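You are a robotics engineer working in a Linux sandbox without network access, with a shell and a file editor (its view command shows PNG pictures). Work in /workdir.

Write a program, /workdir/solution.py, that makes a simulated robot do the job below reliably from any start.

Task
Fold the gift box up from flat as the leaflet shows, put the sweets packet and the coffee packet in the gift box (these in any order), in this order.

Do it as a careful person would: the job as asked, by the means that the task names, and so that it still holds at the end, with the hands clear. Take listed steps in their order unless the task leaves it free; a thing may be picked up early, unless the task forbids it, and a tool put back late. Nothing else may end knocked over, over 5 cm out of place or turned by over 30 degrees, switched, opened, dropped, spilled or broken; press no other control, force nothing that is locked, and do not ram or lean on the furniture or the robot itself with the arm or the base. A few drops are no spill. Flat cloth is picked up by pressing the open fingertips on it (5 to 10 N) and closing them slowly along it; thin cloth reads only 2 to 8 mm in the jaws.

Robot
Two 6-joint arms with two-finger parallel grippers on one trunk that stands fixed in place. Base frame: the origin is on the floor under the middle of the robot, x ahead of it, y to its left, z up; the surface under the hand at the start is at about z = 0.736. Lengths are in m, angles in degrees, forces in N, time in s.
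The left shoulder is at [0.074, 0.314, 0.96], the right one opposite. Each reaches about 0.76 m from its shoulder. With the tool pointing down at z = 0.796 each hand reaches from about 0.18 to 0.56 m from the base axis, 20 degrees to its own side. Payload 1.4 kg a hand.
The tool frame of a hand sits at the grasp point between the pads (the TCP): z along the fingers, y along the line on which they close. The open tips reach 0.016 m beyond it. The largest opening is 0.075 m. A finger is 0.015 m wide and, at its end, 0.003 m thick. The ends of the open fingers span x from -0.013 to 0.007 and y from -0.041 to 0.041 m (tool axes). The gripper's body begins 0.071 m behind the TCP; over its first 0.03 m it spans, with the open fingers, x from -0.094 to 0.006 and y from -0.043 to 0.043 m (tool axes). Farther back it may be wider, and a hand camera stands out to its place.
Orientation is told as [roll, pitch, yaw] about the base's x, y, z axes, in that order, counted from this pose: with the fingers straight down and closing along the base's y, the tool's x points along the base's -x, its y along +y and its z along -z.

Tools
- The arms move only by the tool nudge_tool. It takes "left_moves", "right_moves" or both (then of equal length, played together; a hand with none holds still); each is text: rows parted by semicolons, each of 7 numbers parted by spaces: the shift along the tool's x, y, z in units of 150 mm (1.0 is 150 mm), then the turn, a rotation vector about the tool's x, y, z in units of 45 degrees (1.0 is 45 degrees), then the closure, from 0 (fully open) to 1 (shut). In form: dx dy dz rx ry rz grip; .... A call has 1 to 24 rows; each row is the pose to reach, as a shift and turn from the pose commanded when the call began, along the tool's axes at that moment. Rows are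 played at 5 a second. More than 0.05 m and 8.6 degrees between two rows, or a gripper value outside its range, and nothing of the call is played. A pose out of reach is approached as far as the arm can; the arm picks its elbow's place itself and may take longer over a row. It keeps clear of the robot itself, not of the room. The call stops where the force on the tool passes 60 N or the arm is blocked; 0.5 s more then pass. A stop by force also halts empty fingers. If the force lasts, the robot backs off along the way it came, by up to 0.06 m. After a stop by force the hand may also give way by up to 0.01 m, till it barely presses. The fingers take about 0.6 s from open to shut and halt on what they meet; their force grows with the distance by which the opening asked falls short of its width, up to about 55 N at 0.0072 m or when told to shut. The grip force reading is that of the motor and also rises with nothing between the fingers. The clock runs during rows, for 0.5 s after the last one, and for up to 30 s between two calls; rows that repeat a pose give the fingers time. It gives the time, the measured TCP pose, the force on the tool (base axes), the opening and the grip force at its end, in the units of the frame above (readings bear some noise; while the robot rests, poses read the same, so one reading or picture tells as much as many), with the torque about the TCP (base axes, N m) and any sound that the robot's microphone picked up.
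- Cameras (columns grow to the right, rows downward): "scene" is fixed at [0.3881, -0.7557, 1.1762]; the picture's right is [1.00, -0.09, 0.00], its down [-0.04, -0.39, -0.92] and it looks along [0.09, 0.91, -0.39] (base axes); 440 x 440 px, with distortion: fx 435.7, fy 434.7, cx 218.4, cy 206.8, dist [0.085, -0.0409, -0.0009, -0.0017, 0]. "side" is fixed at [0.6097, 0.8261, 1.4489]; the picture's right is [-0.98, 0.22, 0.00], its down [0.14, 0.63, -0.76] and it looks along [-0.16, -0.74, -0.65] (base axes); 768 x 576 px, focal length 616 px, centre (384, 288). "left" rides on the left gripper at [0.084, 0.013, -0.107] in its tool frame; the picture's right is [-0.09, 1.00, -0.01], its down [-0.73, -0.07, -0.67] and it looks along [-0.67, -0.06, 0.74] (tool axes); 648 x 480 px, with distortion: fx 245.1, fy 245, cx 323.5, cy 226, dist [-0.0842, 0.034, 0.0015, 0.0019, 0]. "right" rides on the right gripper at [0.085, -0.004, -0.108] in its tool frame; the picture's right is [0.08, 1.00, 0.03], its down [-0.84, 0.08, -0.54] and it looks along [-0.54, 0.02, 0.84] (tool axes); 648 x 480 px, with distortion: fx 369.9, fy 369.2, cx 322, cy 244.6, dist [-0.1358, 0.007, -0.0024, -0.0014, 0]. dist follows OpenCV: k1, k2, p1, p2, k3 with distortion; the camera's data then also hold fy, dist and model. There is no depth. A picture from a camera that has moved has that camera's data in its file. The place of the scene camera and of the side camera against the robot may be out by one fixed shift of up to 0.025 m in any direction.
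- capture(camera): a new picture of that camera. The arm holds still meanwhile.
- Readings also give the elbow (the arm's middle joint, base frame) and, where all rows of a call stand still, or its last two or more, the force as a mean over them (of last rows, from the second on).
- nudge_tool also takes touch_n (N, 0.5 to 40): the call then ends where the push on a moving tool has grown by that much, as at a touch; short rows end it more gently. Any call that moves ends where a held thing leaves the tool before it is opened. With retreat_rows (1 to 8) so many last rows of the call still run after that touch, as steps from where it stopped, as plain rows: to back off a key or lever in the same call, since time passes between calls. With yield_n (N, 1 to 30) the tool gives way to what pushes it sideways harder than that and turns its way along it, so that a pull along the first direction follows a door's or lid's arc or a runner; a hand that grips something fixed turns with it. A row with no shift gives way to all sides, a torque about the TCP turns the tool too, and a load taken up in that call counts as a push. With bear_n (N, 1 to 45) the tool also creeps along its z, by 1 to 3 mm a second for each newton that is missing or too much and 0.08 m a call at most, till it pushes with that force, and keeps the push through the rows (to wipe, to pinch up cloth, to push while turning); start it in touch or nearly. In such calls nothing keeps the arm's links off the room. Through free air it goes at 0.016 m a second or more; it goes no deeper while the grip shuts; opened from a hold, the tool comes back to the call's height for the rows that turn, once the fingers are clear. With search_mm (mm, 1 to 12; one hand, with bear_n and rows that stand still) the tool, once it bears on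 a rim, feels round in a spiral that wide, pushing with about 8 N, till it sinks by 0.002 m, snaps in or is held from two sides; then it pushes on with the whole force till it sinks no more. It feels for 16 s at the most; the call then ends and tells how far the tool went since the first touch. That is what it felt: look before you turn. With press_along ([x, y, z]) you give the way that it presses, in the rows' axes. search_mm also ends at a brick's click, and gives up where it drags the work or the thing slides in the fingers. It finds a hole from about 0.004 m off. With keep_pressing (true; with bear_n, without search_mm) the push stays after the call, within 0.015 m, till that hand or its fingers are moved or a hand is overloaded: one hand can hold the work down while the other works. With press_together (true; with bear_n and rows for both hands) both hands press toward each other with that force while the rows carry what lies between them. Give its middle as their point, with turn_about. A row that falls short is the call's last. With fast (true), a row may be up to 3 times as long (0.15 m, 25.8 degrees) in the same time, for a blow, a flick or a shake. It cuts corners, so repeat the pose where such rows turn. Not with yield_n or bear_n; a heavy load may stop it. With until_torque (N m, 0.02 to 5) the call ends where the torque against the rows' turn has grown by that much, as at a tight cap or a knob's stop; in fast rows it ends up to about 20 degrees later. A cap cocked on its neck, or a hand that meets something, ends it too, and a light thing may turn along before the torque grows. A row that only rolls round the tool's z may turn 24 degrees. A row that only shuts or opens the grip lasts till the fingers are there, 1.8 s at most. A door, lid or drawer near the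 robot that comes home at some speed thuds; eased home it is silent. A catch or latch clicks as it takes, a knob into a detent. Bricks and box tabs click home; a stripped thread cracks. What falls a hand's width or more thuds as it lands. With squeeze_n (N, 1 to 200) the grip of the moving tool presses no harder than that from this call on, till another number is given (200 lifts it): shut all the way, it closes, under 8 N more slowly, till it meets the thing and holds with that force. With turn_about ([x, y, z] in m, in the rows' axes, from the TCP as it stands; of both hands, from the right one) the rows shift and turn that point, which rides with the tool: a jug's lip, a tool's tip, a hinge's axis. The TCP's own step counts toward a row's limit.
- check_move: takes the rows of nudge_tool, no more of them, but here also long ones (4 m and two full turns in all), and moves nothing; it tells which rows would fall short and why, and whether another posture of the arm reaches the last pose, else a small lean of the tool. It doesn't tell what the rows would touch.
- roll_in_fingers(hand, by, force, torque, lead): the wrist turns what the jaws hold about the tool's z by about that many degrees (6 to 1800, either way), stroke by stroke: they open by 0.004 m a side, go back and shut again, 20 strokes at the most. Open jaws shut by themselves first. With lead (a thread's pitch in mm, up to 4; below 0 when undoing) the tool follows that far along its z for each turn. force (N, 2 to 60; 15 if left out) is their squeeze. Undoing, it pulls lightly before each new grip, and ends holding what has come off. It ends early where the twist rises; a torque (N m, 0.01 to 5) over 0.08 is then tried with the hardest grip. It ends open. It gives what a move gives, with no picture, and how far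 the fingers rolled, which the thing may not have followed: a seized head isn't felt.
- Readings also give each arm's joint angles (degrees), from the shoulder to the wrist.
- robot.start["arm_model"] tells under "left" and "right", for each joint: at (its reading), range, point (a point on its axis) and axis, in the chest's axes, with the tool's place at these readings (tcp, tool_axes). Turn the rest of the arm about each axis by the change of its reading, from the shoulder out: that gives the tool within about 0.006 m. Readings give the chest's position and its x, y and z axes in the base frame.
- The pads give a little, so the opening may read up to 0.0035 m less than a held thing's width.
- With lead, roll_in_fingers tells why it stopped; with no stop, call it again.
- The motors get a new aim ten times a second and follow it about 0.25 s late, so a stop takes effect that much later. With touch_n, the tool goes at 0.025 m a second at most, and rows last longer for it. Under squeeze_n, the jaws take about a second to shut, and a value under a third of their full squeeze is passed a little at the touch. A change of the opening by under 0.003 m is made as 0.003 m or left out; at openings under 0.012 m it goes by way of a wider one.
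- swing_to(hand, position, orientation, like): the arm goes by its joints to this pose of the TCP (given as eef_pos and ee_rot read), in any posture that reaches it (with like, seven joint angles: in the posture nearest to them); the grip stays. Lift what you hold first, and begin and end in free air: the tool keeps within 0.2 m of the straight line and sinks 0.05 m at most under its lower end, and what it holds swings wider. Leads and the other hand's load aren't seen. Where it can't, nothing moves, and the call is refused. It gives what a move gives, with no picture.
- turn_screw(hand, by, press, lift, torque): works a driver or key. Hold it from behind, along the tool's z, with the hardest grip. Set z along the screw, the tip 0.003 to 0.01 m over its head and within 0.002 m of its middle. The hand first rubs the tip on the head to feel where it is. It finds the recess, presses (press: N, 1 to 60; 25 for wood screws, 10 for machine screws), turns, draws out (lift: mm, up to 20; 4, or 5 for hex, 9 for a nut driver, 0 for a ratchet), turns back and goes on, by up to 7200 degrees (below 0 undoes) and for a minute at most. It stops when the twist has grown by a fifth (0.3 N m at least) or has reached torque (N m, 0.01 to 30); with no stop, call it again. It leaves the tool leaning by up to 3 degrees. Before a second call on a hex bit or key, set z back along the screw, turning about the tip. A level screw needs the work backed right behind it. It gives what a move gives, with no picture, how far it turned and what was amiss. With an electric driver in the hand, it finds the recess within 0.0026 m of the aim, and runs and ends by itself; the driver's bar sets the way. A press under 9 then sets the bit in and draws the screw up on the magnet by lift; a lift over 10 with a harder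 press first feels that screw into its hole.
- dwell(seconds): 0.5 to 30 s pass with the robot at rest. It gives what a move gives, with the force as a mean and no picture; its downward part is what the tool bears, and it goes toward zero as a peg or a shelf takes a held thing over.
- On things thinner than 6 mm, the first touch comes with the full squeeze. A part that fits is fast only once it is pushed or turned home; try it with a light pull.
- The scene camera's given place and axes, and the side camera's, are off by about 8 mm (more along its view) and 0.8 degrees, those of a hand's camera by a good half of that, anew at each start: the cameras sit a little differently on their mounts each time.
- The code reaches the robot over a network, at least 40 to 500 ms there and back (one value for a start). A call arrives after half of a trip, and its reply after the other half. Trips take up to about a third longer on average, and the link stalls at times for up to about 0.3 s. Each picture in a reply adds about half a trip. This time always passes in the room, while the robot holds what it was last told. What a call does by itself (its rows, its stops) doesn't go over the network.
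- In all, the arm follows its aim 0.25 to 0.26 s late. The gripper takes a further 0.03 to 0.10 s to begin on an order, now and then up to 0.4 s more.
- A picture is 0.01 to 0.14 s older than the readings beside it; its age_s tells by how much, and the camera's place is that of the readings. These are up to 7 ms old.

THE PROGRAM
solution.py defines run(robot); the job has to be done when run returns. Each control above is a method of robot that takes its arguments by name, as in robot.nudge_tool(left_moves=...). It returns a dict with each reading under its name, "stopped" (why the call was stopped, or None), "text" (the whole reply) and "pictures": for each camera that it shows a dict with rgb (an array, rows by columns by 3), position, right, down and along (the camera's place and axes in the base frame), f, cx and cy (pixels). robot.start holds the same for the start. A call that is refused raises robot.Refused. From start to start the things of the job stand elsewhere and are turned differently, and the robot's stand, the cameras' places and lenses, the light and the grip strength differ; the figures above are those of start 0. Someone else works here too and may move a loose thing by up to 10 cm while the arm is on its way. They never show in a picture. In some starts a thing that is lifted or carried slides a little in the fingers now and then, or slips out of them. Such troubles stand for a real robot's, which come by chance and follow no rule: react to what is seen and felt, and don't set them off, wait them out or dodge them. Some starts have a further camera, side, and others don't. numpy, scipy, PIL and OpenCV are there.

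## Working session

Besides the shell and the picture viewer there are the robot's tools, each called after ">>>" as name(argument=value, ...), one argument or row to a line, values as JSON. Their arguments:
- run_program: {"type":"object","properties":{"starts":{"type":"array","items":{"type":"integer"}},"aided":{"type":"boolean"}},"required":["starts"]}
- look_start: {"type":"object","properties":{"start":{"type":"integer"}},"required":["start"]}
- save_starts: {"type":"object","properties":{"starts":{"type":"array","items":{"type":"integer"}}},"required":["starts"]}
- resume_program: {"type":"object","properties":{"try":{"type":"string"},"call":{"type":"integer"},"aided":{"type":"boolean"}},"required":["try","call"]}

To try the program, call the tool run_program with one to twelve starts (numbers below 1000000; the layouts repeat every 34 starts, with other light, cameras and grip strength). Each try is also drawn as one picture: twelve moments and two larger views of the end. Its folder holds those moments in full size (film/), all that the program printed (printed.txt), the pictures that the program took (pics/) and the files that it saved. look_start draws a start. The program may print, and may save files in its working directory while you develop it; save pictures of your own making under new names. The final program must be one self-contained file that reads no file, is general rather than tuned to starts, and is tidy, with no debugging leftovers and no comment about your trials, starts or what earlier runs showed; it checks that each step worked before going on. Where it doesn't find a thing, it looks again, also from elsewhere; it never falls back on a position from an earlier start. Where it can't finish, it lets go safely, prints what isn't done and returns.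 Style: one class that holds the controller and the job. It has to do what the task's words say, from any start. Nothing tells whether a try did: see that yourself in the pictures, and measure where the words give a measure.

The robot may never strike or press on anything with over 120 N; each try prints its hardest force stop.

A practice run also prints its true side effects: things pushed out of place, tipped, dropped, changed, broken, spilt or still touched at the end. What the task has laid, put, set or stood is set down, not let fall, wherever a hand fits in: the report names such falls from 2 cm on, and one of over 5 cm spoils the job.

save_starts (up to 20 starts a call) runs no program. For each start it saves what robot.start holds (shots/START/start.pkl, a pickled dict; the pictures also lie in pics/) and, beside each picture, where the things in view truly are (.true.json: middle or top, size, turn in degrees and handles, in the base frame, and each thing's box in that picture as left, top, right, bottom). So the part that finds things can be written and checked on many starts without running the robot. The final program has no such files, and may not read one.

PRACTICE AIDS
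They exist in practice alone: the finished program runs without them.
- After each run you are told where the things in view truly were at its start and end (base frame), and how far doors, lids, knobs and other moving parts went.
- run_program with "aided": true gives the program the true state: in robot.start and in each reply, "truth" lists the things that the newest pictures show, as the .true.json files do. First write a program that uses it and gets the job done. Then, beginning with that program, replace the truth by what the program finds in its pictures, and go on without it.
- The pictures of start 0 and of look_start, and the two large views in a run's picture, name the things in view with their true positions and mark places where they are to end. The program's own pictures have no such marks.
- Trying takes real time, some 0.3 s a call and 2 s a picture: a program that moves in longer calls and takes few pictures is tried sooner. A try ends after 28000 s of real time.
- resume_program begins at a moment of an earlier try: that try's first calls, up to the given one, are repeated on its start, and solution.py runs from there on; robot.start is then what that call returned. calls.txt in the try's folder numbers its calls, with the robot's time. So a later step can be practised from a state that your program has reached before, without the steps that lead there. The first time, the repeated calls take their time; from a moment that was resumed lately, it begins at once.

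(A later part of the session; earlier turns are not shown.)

```bash
cd /workdir && ls && wc -l src/* dev/*.py && cat dev/cfg.py
```

```text
dev
pics
runs
shots
solution.py
src
start0
tmp
   238 src/a_base.py
   271 src/b_arms.py
   331 src/c_sight.py
   277 src/d_setup.py
   338 src/e_fold.py
    81 src/f_job.py
    12 dev/calexp.py
    13 dev/cfg.py
    46 dev/coll.py
    80 dev/ctl.py
   102 dev/devrun.py
    32 dev/dry.py
    64 dev/dry2.py
    13 dev/ed.py
    22 dev/edge.py
    36 dev/exp.py
   130 dev/lab.py
   116 dev/lib.py
    12 dev/lk.py
    13 dev/ortho.py
    12 dev/pall.py
    18 dev/pcol.py
     5 dev/peek.py
    15 dev/pk.py
     8 dev/pp.py
  1536 dev/prog.py
    15 dev/pry.py
     9 dev/res.py
    11 dev/rolls.py
    18 dev/show.py
     4 dev/sol_dev.py
     4 dev/sol_old_steps.py
     4 dev/sol_steps.py
   126 dev/steps.py
   126 dev/steps_040.py
    44 dev/steps_a.py
    12 dev/strokes.py
    33 dev/sum.py
    76 dev/vis.py
  4303 total
NOSIDE=lambda n:n%2==1
TRUTH=False
STOP=None
SNAP=()
EXP=None
GO_ON=False
DEC=0
EXP='variants'
V=[(18,0,0),(10,0,0),(10,18,0),(18,18,0),(9,0,10),(12,10,10),(8,10,10),(18,10,6),(10,30,0),(14,20,6),(6,10,10),(10,10,10,36)]
PIC=True
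V=[(10,0,0),(18,0,0)]
V=['','r0=6','r0=9','yaw=5','yaw=-5','pitch=8','pitch=-6','S=30','shift=-15','shift=30,r0=5','fx=5','fx=-5','press=18','swap','','S=18']
V=['r0=0,S=6','r0=0','r0=-2','r0=0,S=18','r0=-1.5,S=18','r0=0,fx=-5,S=18','r0=-1,S=24,press=38,p2=42','r0=-1,S=18,press=38,p2=42,pitch=15','r0=-3.5,S=18']
```

```bash
cd /workdir && cat src/a_base.py src/b_arms.py
```

```text
"""Folds the flat gift box up and puts the sweets packet and the coffee packet into it.

Lengths are in mm, angles in degrees and forces in N. The box frame lies on the table under the
middle of the box's floor: x runs across the box away from the robot, y along it to the left.
A side (of the box, and the hand that works there) is LEFT or RIGHT, a long wall is NEAR or FAR.
"""
import re
from itertools import product
from types import SimpleNamespace

import cv2
import numpy as np
from scipy.spatial.transform import Rotation

LEFT, RIGHT = SIDES = 1, -1
NEAR, FAR = WALLS = -1, 1
SIDE_NAME = {LEFT: "left", RIGHT: "right"}
WALL_NAME = {NEAR: "near", FAR: "far"}
X, Y, Z = np.eye(3)
RAD = np.pi / 180

# The arms: what each joint yields to a load, and how far it trails its aim by friction.
MOVING_JOINTS = [0, 1, 3, 4, 5, 6]
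STIFFNESS = np.array([80, 80, 80, 20, 10, 10]) * 1000 * RAD ** 2
TRAIL_UP = np.array([0.42, 1.0, 0.95, 1.3, 1.22, 1.0])
TRAIL_DOWN = -np.array([0.42, 1.65, 1.05, 1.5, 1.25, 1.1])
FOREARM_OFFSET = 60
OPEN = 75
TIP = 16 * Z
TIP_CORNERS = np.array([(5.5, -39.5, 14.5), (5.5, 39.5, 14.5)])
TABLE_HEIGHT = 736

# The blank: where its creases lie, and how far its flaps reach.
CARD = 3
WALL_CREASE, WALL_HEIGHT = 66.5, 58.5
EAR_CREASE = 104.8
END_CREASE, END_HEIGHT, END_TOP = 108.3, 58, 6.7

# How far outside a flat wall's edge a finger is set down, at one try after another.
EDGE_MARGINS = 4, 7, 4, 2, 9

PACKETS = {"sweets": (95, 50, 30), "coffee": (86, 48, 34)}


def sin(angle):
    return np.sin(angle * RAD)


def cos(angle):
    return np.cos(angle * RAD)


def tan(angle):
    return np.tan(angle * RAD)


def length(vectors):
    return np.linalg.norm(vectors, axis=-1)


def unit(vectors):
    return vectors / (length(vectors)[..., None] + 1e-12)


def rot(vector):
    """The matrix of a turn about a vector, by as many degrees as it is long."""
    return cv2.Rodrigues(np.asarray(vector, float) * RAD)[0]


def rot_vector(turn):
    return Rotation.from_matrix(turn).as_rotvec(degrees=True)


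def pose(place, turn=np.eye(3)):
    frame = np.eye(4)
    frame[:3, :3], frame[:3, 3] = turn, place
    return frame


def pose_from_axes(metres, axes):
    left, _, right = np.linalg.svd(np.transpose(axes))
    return pose(np.multiply(metres, 1000), left @ right)


def inverse(frame):
    return pose(-frame[:3, :3].T @ frame[:3, 3], frame[:3, :3].T)


def carry(frame, points):
    return np.asarray(points) @ frame[:3, :3].T + frame[:3, 3]


def hinged(point, vector):
    """The motion of a turn about a line through a point."""
    turn = rot(vector)
    return pose(point - turn @ point, turn)


def difference(first, second):
    """Shift and turn from one pose to another, in the axes of the first."""
    change = inverse(first) @ second
    return change[:3, 3], rot_vector(change[:3, :3])


def between(first, second, share):
    shift, turn = difference(first, second)
    return first @ pose(shift * share, rot(turn * share))


def slide_twists(axes):
    return np.hstack([axes, np.zeros_like(axes)])


def turn_twists(points, axes):
    return np.hstack([np.cross(points, axes), axes]) * RAD


def wrenches(points, forces):
    """Forces at points, in the form whose product with a twist is the work done along it."""
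    return np.hstack([forces, np.cross(points, forces)])


def facing(yaw, pitch=0):
    """A tool orientation: fingers down, then pitched away from the hand's camera."""
    return rot(yaw * Z) @ rot(-pitch * Y) @ np.diag([-1.0, 1, -1])


def across(side, pitch=20):
    """The orientation in which a hand's jaws close across the box, its camera on its own side."""
    return facing(-side * 90, pitch)


def fingertip(finger, opening):
    return TIP + finger * opening / 2 * Y


def key(place, turn, opening=None, force=(0, 0, 0), point=TIP):
    """A way point: a point of the tool at a place, where it pushes with a force."""
    return SimpleNamespace(pose=pose(place - turn @ point, turn), opening=opening,
                           force=np.array(force, float), point=point)


def changed(original, **changes):
    return SimpleNamespace(**{**vars(original), **changes})


def raised(way_point, height, **changes):
    """A way point moved straight up, without its push."""
    return changed(way_point, pose=pose(height * Z) @ way_point.pose, force=0 * Z, **changes)


def blank_panels():
    """The panels of the flat blank, each with its outline and the crease to its parent."""
    panels = {}

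    def add(name, parent, point, axis, outline, mirror):
        corners = cv2.convexHull(np.float32(outline) * np.float32(mirror))[:, 0]
        panels[name] = SimpleNamespace(
            parent=parent, point=point + CARD / 2 * Z, axis=axis,
            corners=np.c_[corners, np.full(len(corners), CARD / 2)],
            creases=panels[parent].creases + [name] if parent else [])

    def strip(start, end, half_width, end_half_width):
        return [(-half_width, start), (half_width, start), (end_half_width, end), (-end_half_width, end)]

    add("floor", None, 0 * Z, Z, strip(-END_CREASE, END_CREASE, WALL_CREASE, WALL_CREASE), (1, 1))
    for wall in WALLS:
        outline = list(product((WALL_CREASE, WALL_CREASE + WALL_HEIGHT), (-105.5, 105.5)))
        add(("wall", wall), "floor", wall * WALL_CREASE * X, -wall * Y, outline, (wall, 1))
        for side in SIDES:
            outline = [(70, 105), (123, 105), (120.5, 144), (107, 168), (70, 168)]
            add(("ear", wall, side), ("wall", wall), side * EAR_CREASE * Y, side * X, outline, (wall, side))
    for side in SIDES:
        parent, start = "floor", END_CREASE
        for part, size, widths in (("outer", END_HEIGHT, (67.5, 67.5)), ("top", END_TOP, (64, 64)),
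                                   ("inner", 57.5, (64, 61.5))):
            add((part, side), parent, side * start * Y, side * X, strip(start, start + size, *widths), (1, side))
            parent, start = (part, side), start + size
    return panels


def rim_points(panels, spacing=7):
    """Points along the rims of all panels, with their directions and whether the card is cut there."""
    rows = []
    for index, (name, panel) in enumerate(panels.items()):
        creases = [other for other in panels.values() if other is panel or other.parent == name]
        for start, end in zip(panel.corners, np.roll(panel.corners, -1, axis=0)):
            count = int(length(end - start) / spacing)
            cut = all(length(np.cross((start + end) / 2 - crease.point, crease.axis)) > 2 for crease in creases)
            rows += [(start + (end - start) * (i + 0.5) / count, unit(end - start), index, cut)
                     for i in range(count)]
    place, along, panel, cut = map(np.array, zip(*rows))
    return SimpleNamespace(place=place, along=along, panel=panel, cut=cut)


def estimate_layout(panels):
    """Where each estimated quantity lies in the state vector, and how uncertain it is at first."""
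    spreads = {"box": [100, 100, 30], "table": [8]}
    spreads.update({name: [0.3] for name, panel in panels.items() if panel.parent})
    for side in SIDES:
        spreads["mount", side] = [3.5, 3.5, 6] + [0.45] * 3
        spreads["offsets", side] = [0.8, 0.8, 1.2, 2.2, 2, 2]
        spreads["play", side] = [0.22, 0.18, 0.22, 0.3, 0.3, 0.3]
    for camera in ("scene", "side"):
        spreads["mount", camera] = [16] * 3 + [0.8] * 3
    ends = np.cumsum([len(spread) for spread in spreads.values()])
    slots = {name: np.arange(end - len(spread), end) for (name, spread), end in zip(spreads.items(), ends)}
    return slots, np.concatenate(list(spreads.values()))


PANELS = blank_panels()
CREASES = list(PANELS)[1:]
RIM = rim_points(PANELS)
SLOT, FIRST_SPREAD = estimate_layout(PANELS)


def project(view, camera, points):
    """The pixels of points for a camera frame; points out of the lens's field land far outside."""
    x, y, depth = np.moveaxis(carry(inverse(camera), points), -1, 0)
    x, y = x / np.maximum(depth, 1), y / np.maximum(depth, 1)
    k1, k2, p1, p2, k3 = view.distortion
    r2 = x * x + y * y
    gain = 1 + k1 * r2 + k2 * r2 ** 2 + k3 * r2 ** 3
    bent = np.stack([x * gain + 2 * p1 * x * y + p2 * (r2 + 2 * x * x),
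                     y * gain + 2 * p2 * x * y + p1 * (r2 + 2 * y * y)], axis=-1)
    in_field = (depth > 10) & (r2 < 3.5) & (1 + 3 * k1 * r2 + 5 * k2 * r2 ** 2 > 0.15)
    return np.where(in_field[..., None], view.centre + view.focal * bent, -1000)


def sample(image, pixels):
    """The values of an image on a two-dimensional array of pixels; zero outside it."""
    return cv2.remap(np.asarray(image, np.float32), pixels.astype(np.float32), None, cv2.INTER_LINEAR)


def disc(radius):
    return cv2.getStructuringElement(cv2.MORPH_ELLIPSE, (2 * int(radius) + 1,) * 2)


class GiftBoxPacker:
    """The controller of both arms, the estimate of what lies where, and the job."""

    def __init__(self, robot):
        self.robot = robot
        self.reading = robot.start
        self.arms = {side: self.describe_arm(side) for side in SIDES}
        self.fixed_cameras = [name for name in ("scene", "side") if name in robot.start["pictures"]]
        self.state = np.zeros(len(FIRST_SPREAD))
        self.state[SLOT["table"]] = TABLE_HEIGHT
        self.covariance = np.diag(FIRST_SPREAD ** 2)
        self.whites = {}
        self.doubts = {}
        self.views = []
        self.packets = {}
        self.table_edge = None
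        self.holder = None
        self.anchor = None
        self.margins = EDGE_MARGINS
        self.carried = None
        self.packed = set()
        self.clicks = 0
        self.locked = set()
        for side in SIDES:
            self.take_up_reading(side)

    # ---------------------------------------------------------------- kinematics

    def describe_arm(self, side):
        model = self.robot.start["arm_model"][SIDE_NAME[side]]
        picture = self.robot.start["pictures"][SIDE_NAME[side]]
        chest = np.array(self.robot.start["chest position"])
        angles, limits, points, axes = (np.array(model[name], float)[MOVING_JOINTS]
                                        for name in ("at", "range", "point", "axis"))
        camera = pose_from_axes(picture["position"], [picture[name] for name in ("right", "down", "along")])
        return SimpleNamespace(angles=angles, limits=limits.T, points=(points + chest) * 1000, axes=unit(axes),
                               tool=pose_from_axes(model["tcp"] + chest, model["tool_axes"]),
                               camera=inverse(self.read_pose(side)) @ camera,
                               bias=np.zeros(6), trail=np.zeros(6), opening=OPEN)

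    def skeleton(self, side, joints):
        """The tool pose at these joint angles, and a point and the axis of each joint."""
        arm = self.arms[side]
        frame, points, axes = np.eye(4), [], []
        for point, axis, angle in zip(arm.points, arm.axes, joints - arm.angles):
            points.append(carry(frame, point))
            axes.append(frame[:3, :3] @ axis)
            frame = frame @ hinged(point, axis * angle)
        return frame @ arm.tool, points, axes

    def forward(self, side, joints):
        """The tool pose at these joint angles, and the twist of each joint."""
        tool, points, axes = self.skeleton(side, joints)
        return tool, turn_twists(points, axes)

    def backward(self, side, goal, joints, margin=3):
        """The joint angles near the given ones that come closest to a pose, and by how much they miss."""
        low, high = self.arms[side].limits + np.outer((1, -1), (1, 1, 4, 1, 1, 1)) * margin
        joints = np.clip(joints, low, high)
        for _ in range(40):
            tool, twists = self.forward(side, joints)
            error = np.r_[goal[:3, 3] - tool[:3, 3], rot_vector(goal[:3, :3] @ tool[:3, :3].T)]
            slope = np.hstack([twists[:, :3] + np.cross(twists[:, 3:], tool[:3, 3]), twists[:, 3:] / RAD])
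            damping = 5e-4 * (1 + length(error) ** 1.5) * np.eye(6)
            step = np.linalg.solve(slope @ slope.T + damping, slope @ error)
            slope[(joints <= low) & (step < 0) | (joints >= high) & (step > 0)] = 0
            step = np.linalg.solve(slope @ slope.T + damping, slope @ error)
            if np.abs(step).max() < 0.002:
                break
            joints = np.clip(joints + step * min(1, 23 / np.abs(step).max()), low, high)
        return joints, length(error)

    def posture(self, side, goal):
        """Like backward, from the postures in which the arm works over the table."""
        options = []
        for wrist in (0, -90, 90):
            options.append(self.backward(side, goal, np.array([-side * 25, 50, 50, 30, 90, wrist])))
            if options[-1][1] < 0.2:
                break
        return min(options, key=lambda option: option[1])

    def reaches(self, side, *way_points):
        return all(self.posture(side, way_point.pose)[1] < 1 for way_point in way_points)

    def leaning(self, side, turn, places, point=TIP):
        """An orientation, leant outward by as little as lets the hand reach all these places."""
        outward = unit((places[0] - self.arms[side].points[0]) * (1, 1, 0))
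        for lean in range(0, 61, 6):
            leant = rot(lean * np.cross(outward, Z)) @ turn
            if self.reaches(side, *(key(place + 12 * outward, leant, point=point) for place in places)):
                return leant
        raise RuntimeError(f"the {SIDE_NAME[side]} hand does not reach that far")

    def read(self, side, quantity):
        return np.array(self.reading[f"{SIDE_NAME[side]}_{quantity}"], float)

    def read_pose(self, side):
        turn = Rotation.from_euler("xyz", self.read(side, "ee_rot"), degrees=True).as_matrix()
        return pose(self.read(side, "eef_pos") * 1000, turn @ facing(0))

    def read_joints(self, side):
        return self.backward(side, self.read_pose(side), self.read(side, "joint angles")[MOVING_JOINTS], 0)[0]

    def width(self, side):
        return float(self.read(side, "width")) * 1000

    def offsets(self, side):
        """What has to be added to an arm's joint readings to give the true angles."""
        return self.state[SLOT["offsets", side]]

    def tool(self, side):
        """Where the tool truly is."""
        return self.forward(side, self.read_joints(side) + self.offsets(side))[0]

    def aim(self, side, **changes):
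        """The way point that a hand was last sent to."""
        arm = self.arms[side]
        last = SimpleNamespace(pose=self.forward(side, arm.goal + self.offsets(side))[0],
                               opening=arm.opening, force=arm.force, point=arm.point)
        return changed(last, **changes)

    def last_order(self, side):
        return self.aim(side, pose=self.forward(side, self.arms[side].motors)[0])

    def lag(self, side):
        return carry(self.aim(side).pose, TIP) - carry(self.tool(side), TIP)

    # ---------------------------------------------------------------- motion

    def take_up_reading(self, side):
        """Goes on from where an arm is, when it is not known how far its last order was played."""
        arm = self.arms[side]
        arm.goal = self.read_joints(side)
        arm.motors = arm.goal + arm.bias + 0.7 * arm.trail
        arm.push, arm.force, arm.point = np.zeros(6), 0 * Z, TIP

    def plan(self, side, way_points):
        """Motor aims that lead the joints by their friction and by what the wanted push bends them."""
        arm = changed(self.arms[side])
        reached = self.read_joints(side) + arm.push
        arm.trail = np.clip(arm.motors - arm.bias - reached, TRAIL_DOWN, TRAIL_UP)
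        orders = [self.last_order(side)]
        for way_point in way_points:
            joints, miss = self.backward(side, way_point.pose, arm.goal + self.offsets(side))
            if miss > 20:
                raise RuntimeError(f"a pose is out of the {SIDE_NAME[side]} arm's reach")
            tool, twists = self.forward(side, joints)
            arm.goal = joints - self.offsets(side)
            arm.opening, arm.force, arm.point = way_point.opening, way_point.force, way_point.point
            arm.push = twists @ wrenches(carry(tool, arm.point), arm.force) / STIFFNESS
            travel = arm.goal + arm.push - reached
            moving = np.abs(travel) > 0.08
            arm.trail = np.where(moving, np.where(travel > 0, TRAIL_UP, TRAIL_DOWN), arm.trail)
            reached = reached + travel * moving
            arm.motors = np.clip(arm.goal + arm.push + arm.trail + arm.bias, *(arm.limits + [[0.6], [-0.6]]))
            orders.append(changed(way_point, pose=self.forward(side, arm.motors)[0]))
        return arm, orders

    @staticmethod
    def subdivide(paths, step, turn_step, force_step):
        """Cuts the legs of both hands' paths into equally many short pieces."""
        pieces = {side: [] for side in paths}
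        for leg in range(max(map(len, paths.values())) - 1):
            legs = {side: (path + path[-1:] * (leg + 2))[leg:leg + 2] for side, path in paths.items()}
            count = max(np.max(length([*difference(start.pose, end.pose), end.force - start.force])
                               / (step, turn_step, force_step)) for start, end in legs.values())
            for (side, (start, end)), share in product(legs.items(), np.linspace(0, 1, int(count) + 2)[1:]):
                pieces[side].append(SimpleNamespace(
                    pose=between(start.pose, end.pose, share),
                    **{name: (1 - share) * getattr(start, name) + share * getattr(end, name)
                       for name in ("opening", "force", "point")}))
        return pieces

    def move_both(self, paths, step=25, turn_step=6, force_step=4, hold=0, free=False, **options):
        """Leads the hands through their way points; a free move teaches what the joints fall short by."""
        whole = {side: [self.aim(side)] for side in paths}
        for side, path in paths.items():
            for way_point in path:
                kept = way_point.opening is None
                whole[side].append(changed(way_point, opening=whole[side][-1].opening) if kept else way_point)
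        before = {side: self.read_joints(side) for side in paths}
        plans = {side: self.plan(side, pieces)
                 for side, pieces in self.subdivide(whole, step, turn_step, force_step).items()}
        self.arms.update({side: arm for side, (arm, _) in plans.items()})
        self.play({side: orders + orders[-1:] * hold for side, (_, orders) in plans.items()}, options)
        for side in paths if free else ():
            arm, joints = self.arms[side], self.read_joints(side)
            arm.bias = arm.bias + 0.7 * np.clip(arm.goal - joints, -1.7, 1.7) * (np.abs(joints - before[side]) > 0.3)

    def play(self, orders, options):
        """Sends motor aims to the robot, the first of each hand being the one that it holds now."""
        rows = {side: orders[side][:1] + pieces for side, pieces in self.subdivide(orders, 48, 8.3, np.inf).items()}
        while max(map(len, rows.values())) > 1:
            moves = {f"{SIDE_NAME[side]}_moves": "; ".join(self.row_text(path[0], row) for row in path[1:25])
                     for side, path in rows.items()}
            try:
                self.reading = self.listen(self.robot.nudge_tool(**moves, **options))
                trouble = "would meet" in self.reading["text"] and "the robot is in its own way"
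            except self.robot.Refused as refusal:
                trouble = f"a move was refused: {refusal}"
            if trouble:
                for side in rows:
                    self.take_up_reading(side)
                raise RuntimeError(trouble)
            if self.reading["stopped"]:
                self.handle_stop(rows)
                break
            rows = {side: path[24:] for side, path in rows.items()}

    def handle_stop(self, rows):
        """A stop takes both arms' aims back. If a flap has merely come off a finger, they are sent again."""
        lost_touch = re.search(r"row (\d+).*left the tool", self.reading["stopped"])
        if not lost_touch or self.carried is not None:
            for side in SIDES:
                self.take_up_reading(side)
                self.arms[side].motors = self.arms[side].goal
            raise RuntimeError(self.reading["stopped"])
        rest = {side: [self.last_order(side)] for side in SIDES}
        rest.update({side: path[min(int(lost_touch[1]), len(path) - 1):] for side, path in rows.items()})
        self.play({side: [changed(path[0], pose=self.read_pose(side)), *path] for side, path in rest.items()}, {})

    def listen(self, reply):
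        self.clicks += reply["text"].partition("heard:")[2].partition("\n")[0].count("click")
        return reply

    @staticmethod
    def row_text(origin, order):
        shift, turn = difference(origin.pose, order.pose)
        numbers = *(shift / 150), *(turn / 45), np.clip(1 - order.opening / OPEN, 0, 1)
        return " ".join(f"{number:.5f}" for number in numbers)

    def move(self, side, *way_points, **options):
        self.move_both({side: way_points}, **options)

    def travel(self, goals):
        """Through free air: the fingertips go straight, the wrists turn as their joints allow."""
        paths = {}
        for side, goal in goals.items():
            joints = self.arms[side].goal + self.offsets(side), self.posture(side, goal.pose)[0]
            tips = carry(self.aim(side).pose, TIP), carry(goal.pose, TIP)
            paths[side] = [key(tip, self.forward(side, angles)[0][:3, :3], goal.opening)
                           for tip, angles in zip(np.linspace(*tips, 6)[1:-1], np.linspace(*joints, 6)[1:-1])]
            paths[side].append(goal)
        self.move_both(paths, step=40, turn_step=8, hold=1, squeeze_n=200)

    def grip(self, side, opening, **options):
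        """Opens or shuts the jaws, and waits until they have come to rest."""
        for _ in range(8):
            before = self.width(side)
            self.move(side, self.aim(side, opening=opening), hold=2, **options)
            if min(abs(self.width(side) - before), abs(self.width(side) - opening)) < 1.5:
                break

    def rise(self, side, height, **changes):
        """Takes the fingertips straight up to a height over the table, if they are lower."""
        missing = self.table() + height - carry(self.aim(side).pose, TIP)[2]
        self.move(side, raised(self.aim(side), max(missing, 0), **changes))

    def synchronise(self, side):
        """Gives an arm in free air an absolute aim, which the later relative moves count from."""
        arm = self.arms[side]
        joints = self.read_joints(side)
        goal = self.forward(side, joints)[0]
        angles = Rotation.from_matrix(goal[:3, :3] @ facing(0)).as_euler("xyz", degrees=True)
        try:
            self.reading = self.listen(self.robot.swing_to(
                hand=SIDE_NAME[side], position=(goal[:3, 3] / 1000).tolist(), orientation=angles.tolist()))
        except self.robot.Refused:
            return
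        arm.goal, arm.motors, arm.bias = joints, joints, np.zeros(6)
```

```bash
cd /workdir && cat src/e_fold.py
```

```text
    # ---------------------------------------------------------------- the long walls

    def at(self, place, turn, opening=None, force=(0, 0, 0), point=TIP):
        """A way point given in the box frame."""
        box = self.on_table(self.place())
        return key(carry(box, place), box[:3, :3] @ turn, opening, box[:3, :3] @ force, point)

    def prying(self, side, wall, roll, width=68):
        """A way point with one fingertip on the floor and the other rolled up with the wall's edge."""
        edge = WALL_CREASE + WALL_HEIGHT * cos(self.angle("wall", wall))
        return self.at((wall * (edge + 1 - width), side * 45, CARD), rot(-wall * roll * Y) @ across(side, 0),
                       force=-34 * Z, point=fingertip(-side * wall, width))

    def break_crease(self, side, wall):
        """Lifts a flat wall a little: one finger pins the floor, the other grips the edge and rolls up."""
        beyond = WALL_CREASE + WALL_HEIGHT * cos(self.angle("wall", wall)) + self.margins[0]
        landing = rot(wall * 2.5 * Y) @ across(side, 0)
        over = self.at((wall * beyond, side * 45, 10), landing, OPEN, point=fingertip(side * wall, OPEN))
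        landed = self.at((wall * (beyond - OPEN / 2), side * 45, CARD / 2), landing, force=-3 * Z)
        self.travel({side: raised(over, 60)})
        self.doubt([("wall", wall)], [12], range(0, 60, 2))
        self.move(side, over, step=10, free=True)
        self.move(side, landed, changed(landed, force=-30 * Z), step=4, force_step=6)
        self.note("landed", side)
        self.move(side, self.aim(side, opening=45), hold=4, squeeze_n=18)
        self.note("sq", side)
        if self.width(side) > 54:
            rolls = [self.prying(side, wall, roll, self.width(side)) for roll in np.linspace(0, 29, 10)]
            self.move(side, *rolls, hold=15)
            self.note("roll", side)
            self.move(side, raised(rolls[5], 0), turn_step=5)
        self.move(side, raised(self.aim(side), 3), force_step=8)
        self.grip(side, OPEN)
        self.look()
        if self.angle("wall", wall) < 3:
            self.margins = np.roll(self.margins, -1)

    @staticmethod
    def wall_span(angle, depth):
        """The opening at which the jaws just hold a wall; below 82 degrees it lies slantwise in them."""
        slant = np.maximum(0, 82 - angle)
        return CARD / cos(slant) + depth * tan(slant)

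    def astride(self, side, wall, angle, depth=26, slack=(0, 0), lowest=None, press=0):
        """A way point with the jaws round a wall's edge: shut, or with slack outside and inside it."""
        lean = rot(wall * (90 - max(angle, 82)) * Y)
        turn = lean @ across(side)
        width = min(OPEN, self.wall_span(angle, depth) + sum(slack))
        crease = wall * WALL_CREASE, side * 60, CARD / 2
        edge = crease + rot(wall * (90 - angle) * Y) @ (wall * CARD / 2, 0, WALL_HEIGHT)
        place = edge + lean @ (wall * (slack[0] - width / 2), 0, -depth)
        if lowest is not None:
            place += lean[:, 2] * (lowest - place[2] + np.abs(turn[2, :2]) @ (6, width / 2 + 3.3)) / lean[2, 2]
        return self.at(place, turn, width if any(slack) else 0, -press * Z)

    def wedge_up(self, side, wall):
        """Shuts the jaws on a slanting wall, which sets it upright, and creases it beyond that."""
        angle = self.angle("wall", wall)
        depth = min(30, WALL_HEIGHT * sin(angle) - 2)
        around = self.astride(side, wall, angle, depth, (7, 17), lowest=1)
        self.travel({side: raised(around, 70)})
        self.doubt([("wall", wall)], [60], range(0, 110, 3))
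        self.move(side, raised(around, 9), step=12, free=True)
        self.move(side, around, self.astride(side, wall, angle, depth, (-4, 28), lowest=1), step=5, hold=2)
        self.note("down", side)
        self.state[SLOT["box"]] -= 3 * wall * rot(self.place()[2] * Z) @ X
        self.move(side, self.astride(side, wall, angle, depth, lowest=1), hold=4, squeeze_n=30)
        self.note("sq", side)
        angles = np.arange(angle, 82, 0.25)
        rows = np.cumsum(np.maximum(-np.gradient(self.wall_span(angles, depth)) / 2, 0.25 / 4))
        self.move(side, *(self.astride(side, wall, passed, depth)
                          for passed in np.interp(np.arange(1, rows[-1] + 1), rows, angles)), hold=2)
        self.note("up", side)
        self.move(side, *(self.astride(side, wall, passed, depth, press=5) for passed in np.linspace(82, 114, 7)),
                  hold=14, squeeze_n=60)
        self.note("114", side)
        if not 1 < self.width(side) < 8:
            raise RuntimeError("the wall has slipped out of the jaws")
        self.move(side, *(self.astride(side, wall, passed, depth) for passed in np.linspace(110, 88, 5)))
        for_other_wall = self.station(side * self.sideways(), 105 if wall == FAR else 70)
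        self.draw_box(side, wall, self.station() if self.stands(-wall) else for_other_wall, depth)
        self.note("drawn", side)
        self.grip(side, 40)
        self.look()

    def draw_box(self, side, wall, goal, depth=26):
        """Draws the box to a place by the wall in the jaws; it is turned near the robot."""
        start = self.place()
        turning = abs(sin(start[2]))
        midway = goal[0] - 30 * turning, goal[1] + (side * 100 - goal[1]) * turning, start[2]
        path = []
        for place in np.linspace(midway, goal, 2 + int(abs(start[2]) / 8)):
            self.state[SLOT["box"]] = place
            path.append(self.astride(side, wall, 88, depth))
        self.move(side, *path, step=15)

    def stands(self, wall):
        return self.angle("wall", wall) > 42

    def turn_frame_round(self):
        """The blank is the same from both ends, so its frame may be taken either way round."""
        self.state[SLOT["box"][2]] -= np.copysign(180, self.place()[2])
        for wall, angle in [(wall, self.angle("wall", -wall)) for wall in WALLS]:
            self.assume(("wall", wall), angle, 1)

    def strain(self, side, wall):
        """How awkward it is for a hand to raise a wall where the blank lies now."""
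        ends = [self.prying(side, wall, roll) for roll in (-6, 32)]
        ends += [self.astride(side, wall, angle, 14) for angle in (15, 118)]
        if self.stands(wall) or not self.reaches(side, *ends):
            return np.inf
        spot = ends[0].pose[:2, 3]
        stretch = abs(length(spot - self.arms[side].points[0, :2]) - 380)
        too_near = max(0, max(290, self.table_edge + 10 + 0.18 * abs(spot[1])) - spot[0])
        return stretch + 4 * too_near + 1.5 * abs(self.place()[2]) - 200 * (self.angle("wall", wall) > 6)

    def raise_wall(self):
        """Takes the handiest of the long walls a step further."""
        options = []
        for turned in (True, False):
            self.turn_frame_round()
            options += [(self.strain(side, wall), turned, side, wall) for side, wall in product(SIDES, WALLS)]
        strain, turned, side, wall = min(options)
        if np.isinf(strain):
            self.pull_blank_nearer()
            return
        if turned:
            self.turn_frame_round()
        self.note(f"{WALL_NAME[wall]} {strain:.0f} {turned}", side)
        self.stand_aside(-side)
        if self.angle("wall", wall) < 10:
            self.break_crease(side, wall)
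        else:
            self.wedge_up(side, wall)

    def hold(self, side, wall, y=0):
        """Has one hand hold the box down at its station by a wall, which it keeps upright."""
        if self.holder != (side, wall):
            self.release()
            angle = self.angle("wall", wall)
            around = self.astride(side, wall, angle, slack=(14, 18))
            self.travel({side: raised(around, 55)})
            self.doubt([("wall", wall)], [88], range(30, 120, 3))
            self.move(side, around, free=True)
            self.move(side, self.astride(side, wall, angle), hold=4, squeeze_n=50)
            self.move(side, *(self.astride(side, wall, passed) for passed in np.linspace(angle, 88, 8)))
            self.note("pinched", side)
            self.holder = side, wall
        elif length(self.place() - self.station(y)) < 15 and self.width(side) > 1:
            return
        if not 1 < self.width(side) < 8:
            raise RuntimeError("the wall is not in the jaws")
        self.draw_box(side, wall, self.station(y))
        self.move(side, self.astride(side, wall, 88, press=8), hold=1)
        self.look()

    def follow_holder(self):
        """The held box has moved as far as the hand that holds it."""
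        self.state[SLOT["box"][:2]] = self.anchor + carry(self.tool(self.holder[0]), TIP)[:2]

    def push(self, side, *way_points, **options):
        """Works on the held box, while the holding arm braces itself."""
        braced = self.aim(-side, force=-way_points[-1].force * (0.8, 0.8, 0) - 10 * Z)
        self.move_both({side: way_points, -side: [self.aim(-side)] * (len(way_points) - 1) + [braced]}, **options)
        self.follow_holder()

    def release(self):
        if self.holder:
            self.hold(*self.holder)
            (side, wall), self.holder = self.holder, None
            self.doubt([("wall", wall)], [80], range(30, 120, 3))
            self.move(side, self.aim(side, opening=38, force=0 * Z), hold=2)
            self.look()

    def push_wall_over(self, wall):
        """Folds a wall far inward, so that it springs back no farther than upright."""
        self.hold(RIGHT, -wall)

        def behind(angle, push=0, clear=0):
            x, z = (WALL_HEIGHT * cos(angle) + 7, 44) if angle < 90 else (47 * cos(angle), 47 * sin(angle))
            force = push * np.array([-wall * sin(angle), 0, cos(angle)])
            return self.at((wall * (WALL_CREASE + x + clear), 50, CARD + z), across(LEFT), 0, force)

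        start = self.angle("wall", wall)
        self.travel({LEFT: raised(behind(start, clear=12), 50)})
        self.doubt([("wall", wall)], [86], range(30, 120, 3))
        for side in SIDES:
            self.doubt([("ear", wall, side)], [-10], range(-51, 6, 3))
        self.move(LEFT, behind(start, clear=12), free=True)
        self.push(LEFT, behind(start), behind(95, 3), step=6)
        for push in np.linspace(4, 18, 12):
            x, _, z = carry(inverse(self.on_table(self.place())) @ self.tool(LEFT), TIP)
            reached = np.arctan2(z - CARD, wall * x - WALL_CREASE) / RAD
            self.note(f"at{reached:.0f} f{push:.0f}", LEFT)
            if reached > (145 if start < 72 else 149):
                break
            self.push(LEFT, behind(max(reached + 8, 100), push), step=5, force_step=2)
        self.push(LEFT, self.aim(LEFT), hold=15)
        self.note("over", LEFT)
        self.push(LEFT, *(behind(angle, 1) for angle in np.linspace(140, 80, 6)), behind(80, clear=8))
        self.look()

    # ---------------------------------------------------------------- the ears and the ends

    def fold_ear(self, wall, side):
        """Pushes an ear far round, so that it springs back to stand across the box's end."""
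        self.hold(-side, wall)
        lean = rot(wall * (90 - max(75, self.angle("wall", wall))) * Y)

        def behind(angle):
            offset = lean @ rot(side * wall * angle * Z) @ (wall * (5 + 8 * abs(sin(angle))), side * 40, 38)
            return self.at((wall * WALL_CREASE, side * EAR_CREASE, CARD / 2) + offset, across(side, 22), 0)

        start = self.angle("ear", wall, side) - 25
        self.travel({side: raised(behind(start), 50)})
        self.doubt([("ear", wall, side)], [88], range(-51, 130, 3))
        self.move(side, behind(start), free=True)
        self.move(side, *(behind(angle) for angle in np.linspace(start, 155, 18)), hold=18)
        self.note("ear", side)
        self.move(side, *(behind(angle) for angle in range(145, 55, -15)))
        self.look()

    def at_end(self, side, out, height, lean, opening=0, force=(0, 0), finger=1):
        """A way point for the outer (1) or inner (-1) fingertip, the hand leaning out over the end."""
        return self.at((3 * max(0, lean - 45) - 8, side * out, height), rot(-side * lean * X) @ facing(0), opening,
                       (0, side * force[0], force[1]), fingertip(side * finger, opening))

    def doubt_end(self, side):
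        shapes = (0, 0), (20, 25), (20, 55), (18, 82), (55, 10), (55, 35), (50, 60), (90, 5)
        self.doubt([(part, side) for part in ("outer", "top", "inner")], (90, 75, 103),
                   [(outer, *shape) for outer in range(0, 71, 5) for shape in shapes] + [(85, 75, 103), (90, 75, 103)])

    def raise_end(self, side, bent):
        """Tips the box to get a finger under its end flap, and pushes the outer wall upright.

        A straight flap is first swung up by its end, until it stays raised enough to reach the outer wall.
        """
        held, under = self.aim(-side), 160 if bent else 215
        self.travel({side: self.at_end(side, 280, 90, 55)})
        self.move_both({-side: [raised(held, 35)], side: [self.at_end(side, 255, 12, 55)]}, free=True)
        self.follow_holder()
        self.move(side, self.at_end(side, under, 6, 55), step=12)
        self.move_both({-side: [held], side: [self.at_end(side, under - 10, 28, 55)]}, step=8)
        self.note("lift", side)
        if not bent:
            self.push(side, *(self.at_end(side, *spot, 55) for spot in ((185, 60), (152, 82), (128, 88))),
                      step=10, hold=10)
            self.note("swung", side)
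            self.push(side, *(self.at_end(side, *spot, 55) for spot in ((165, 72), (195, 40), (160, 17))), step=12)
            self.note("back", side)
        self.push(side, self.at_end(side, 146, 29, 55), self.at_end(side, 130, 41, 55),
                  self.at_end(side, END_CREASE, 44, 55, force=(-3, 0)), step=8, hold=15)
        self.note("upright", side)

    def rolling(self, side, bend):
        """A way point with one finger on the inner wall, bent over so far, and one backing the outer wall."""
        out = END_CREASE - END_TOP * sin(bend / 2) - 41 * sin(bend) + CARD * cos(bend)
        height = CARD / 2 + END_HEIGHT + END_TOP * cos(bend / 2) + 41 * cos(bend) + CARD * sin(bend)
        lean = np.interp(bend, (0, 90, 130), (45, 25, 0))
        return self.at_end(side, out, height, lean, (117 - out) / cos(lean),
                           (-2.5 * cos(bend), -2.5 * sin(bend)), finger=-1)

    def roll_end_over(self, side):
        """Stands the outer wall up and rolls the inner wall over the ears, also if it was bent before."""
        lying = self.angle("outer", side) < 25
        bent = self.angle("top", side) + self.angle("inner", side) > 60
        if lying:
            self.fold_ears(side)
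        self.hold(-side, FAR, -side * 50)
        self.doubt_end(side)
        if bent and not lying:
            self.travel({side: self.at_end(side, 185, 100, 45, 60)})
            self.move(side, self.at_end(side, 180, 22, 45, 60), free=True)
            ahead = self.at_end(side, 140, 28, 45, 60), self.at_end(side, 112, 40, 40, 60, (-2, 0))
        else:
            self.raise_end(side, bent)
            ahead = self.at_end(side, 118, 60, 50), self.at_end(side, 120, 97, 45)
        if not (bent and lying):
            self.push(side, *ahead, step=10)
            self.push(side, *(self.rolling(side, bend) for bend in np.arange(90 * bent, 136, 3.75)), hold=4)
            self.note("rolled", side)
            self.push(side, self.at_end(side, 114, 14, 0, 36, (0, -3)), step=4, hold=6)
            self.note("deep", side)
            self.seat_tabs(side)
        self.look()

    def seat_tabs(self, side):
        """Shuts the jaws slowly while they stroke down the double wall, so that its tabs catch in their slots."""
        def astride(height, opening, push=0):
            return self.at_end(side, 107 + opening / 2, height, 0, opening, (0, -push))

        self.move(side, *(self.at_end(side, 114, 12, 0, opening, (0, -2)) for opening in np.linspace(33, 13.2, 7)),
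                  hold=2)
        self.note("narrow", side)
        for delay in (2, 3, 1, 2):
            if self.clicks:
                break
            self.move(side, astride(26, 13.2, -4), step=8, hold=2)
            self.note("top", side)
            stroke = enumerate(np.linspace((24, -2), (10, 3), 5))
            self.move(side, *(astride(height, 13.2 if row < delay else 9.3, push) for row, (height, push) in stroke),
                      hold=3, squeeze_n=16)
            self.note("stroke", side)
            self.move(side, astride(14, 9.3), astride(14, 13.2), hold=2, squeeze_n=200)
        self.move(side, astride(14, 26), hold=2)

    def press_end_home(self, side):
        """Presses on a rolled end's top, the fingertips staggered across its inner edge, until the tabs click."""
        tops = [self.at((0, side * (END_CREASE - inset), END_HEIGHT + 4), facing(side * 35), 11) for inset in (8, 12)]
        self.withdraw({side: raised(tops[0], 25)})
        landed = False
        for top, press in zip(tops, (19, 15)):
            self.move(side, raised(top, 8), free=True)
            self.move(side, top, changed(top, force=-press * Z), force_step=2.5, hold=8)
            self.note("press", side)
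            landed |= self.lag(side)[2] < 20
            self.move(side, top, raised(top, 8), force_step=6)
        if landed and self.clicks:
            self.note_locked(side)
        else:
            self.doubt_end(side)
        self.look()

    def stays_rolled(self, side):
        return self.clicks or self.angle("outer", side) > 75

    def lock_end(self, side):
        self.achieve(f"rolling the {SIDE_NAME[side]} end over", lambda: self.stays_rolled(side),
                     lambda: self.roll_end_over(side), 6)
        self.hold(-side, FAR, -side * 50)
        self.press_end_home(side)
        if self.stays_rolled(side) and not self.clicks:
            self.withdraw({side: self.at_end(side, 122, 85, 0, 35)})
            self.doubt_end(side)
            self.move(side, self.at_end(side, 120, 20, 0, 35), step=8)
            self.seat_tabs(side)
            self.look()
```

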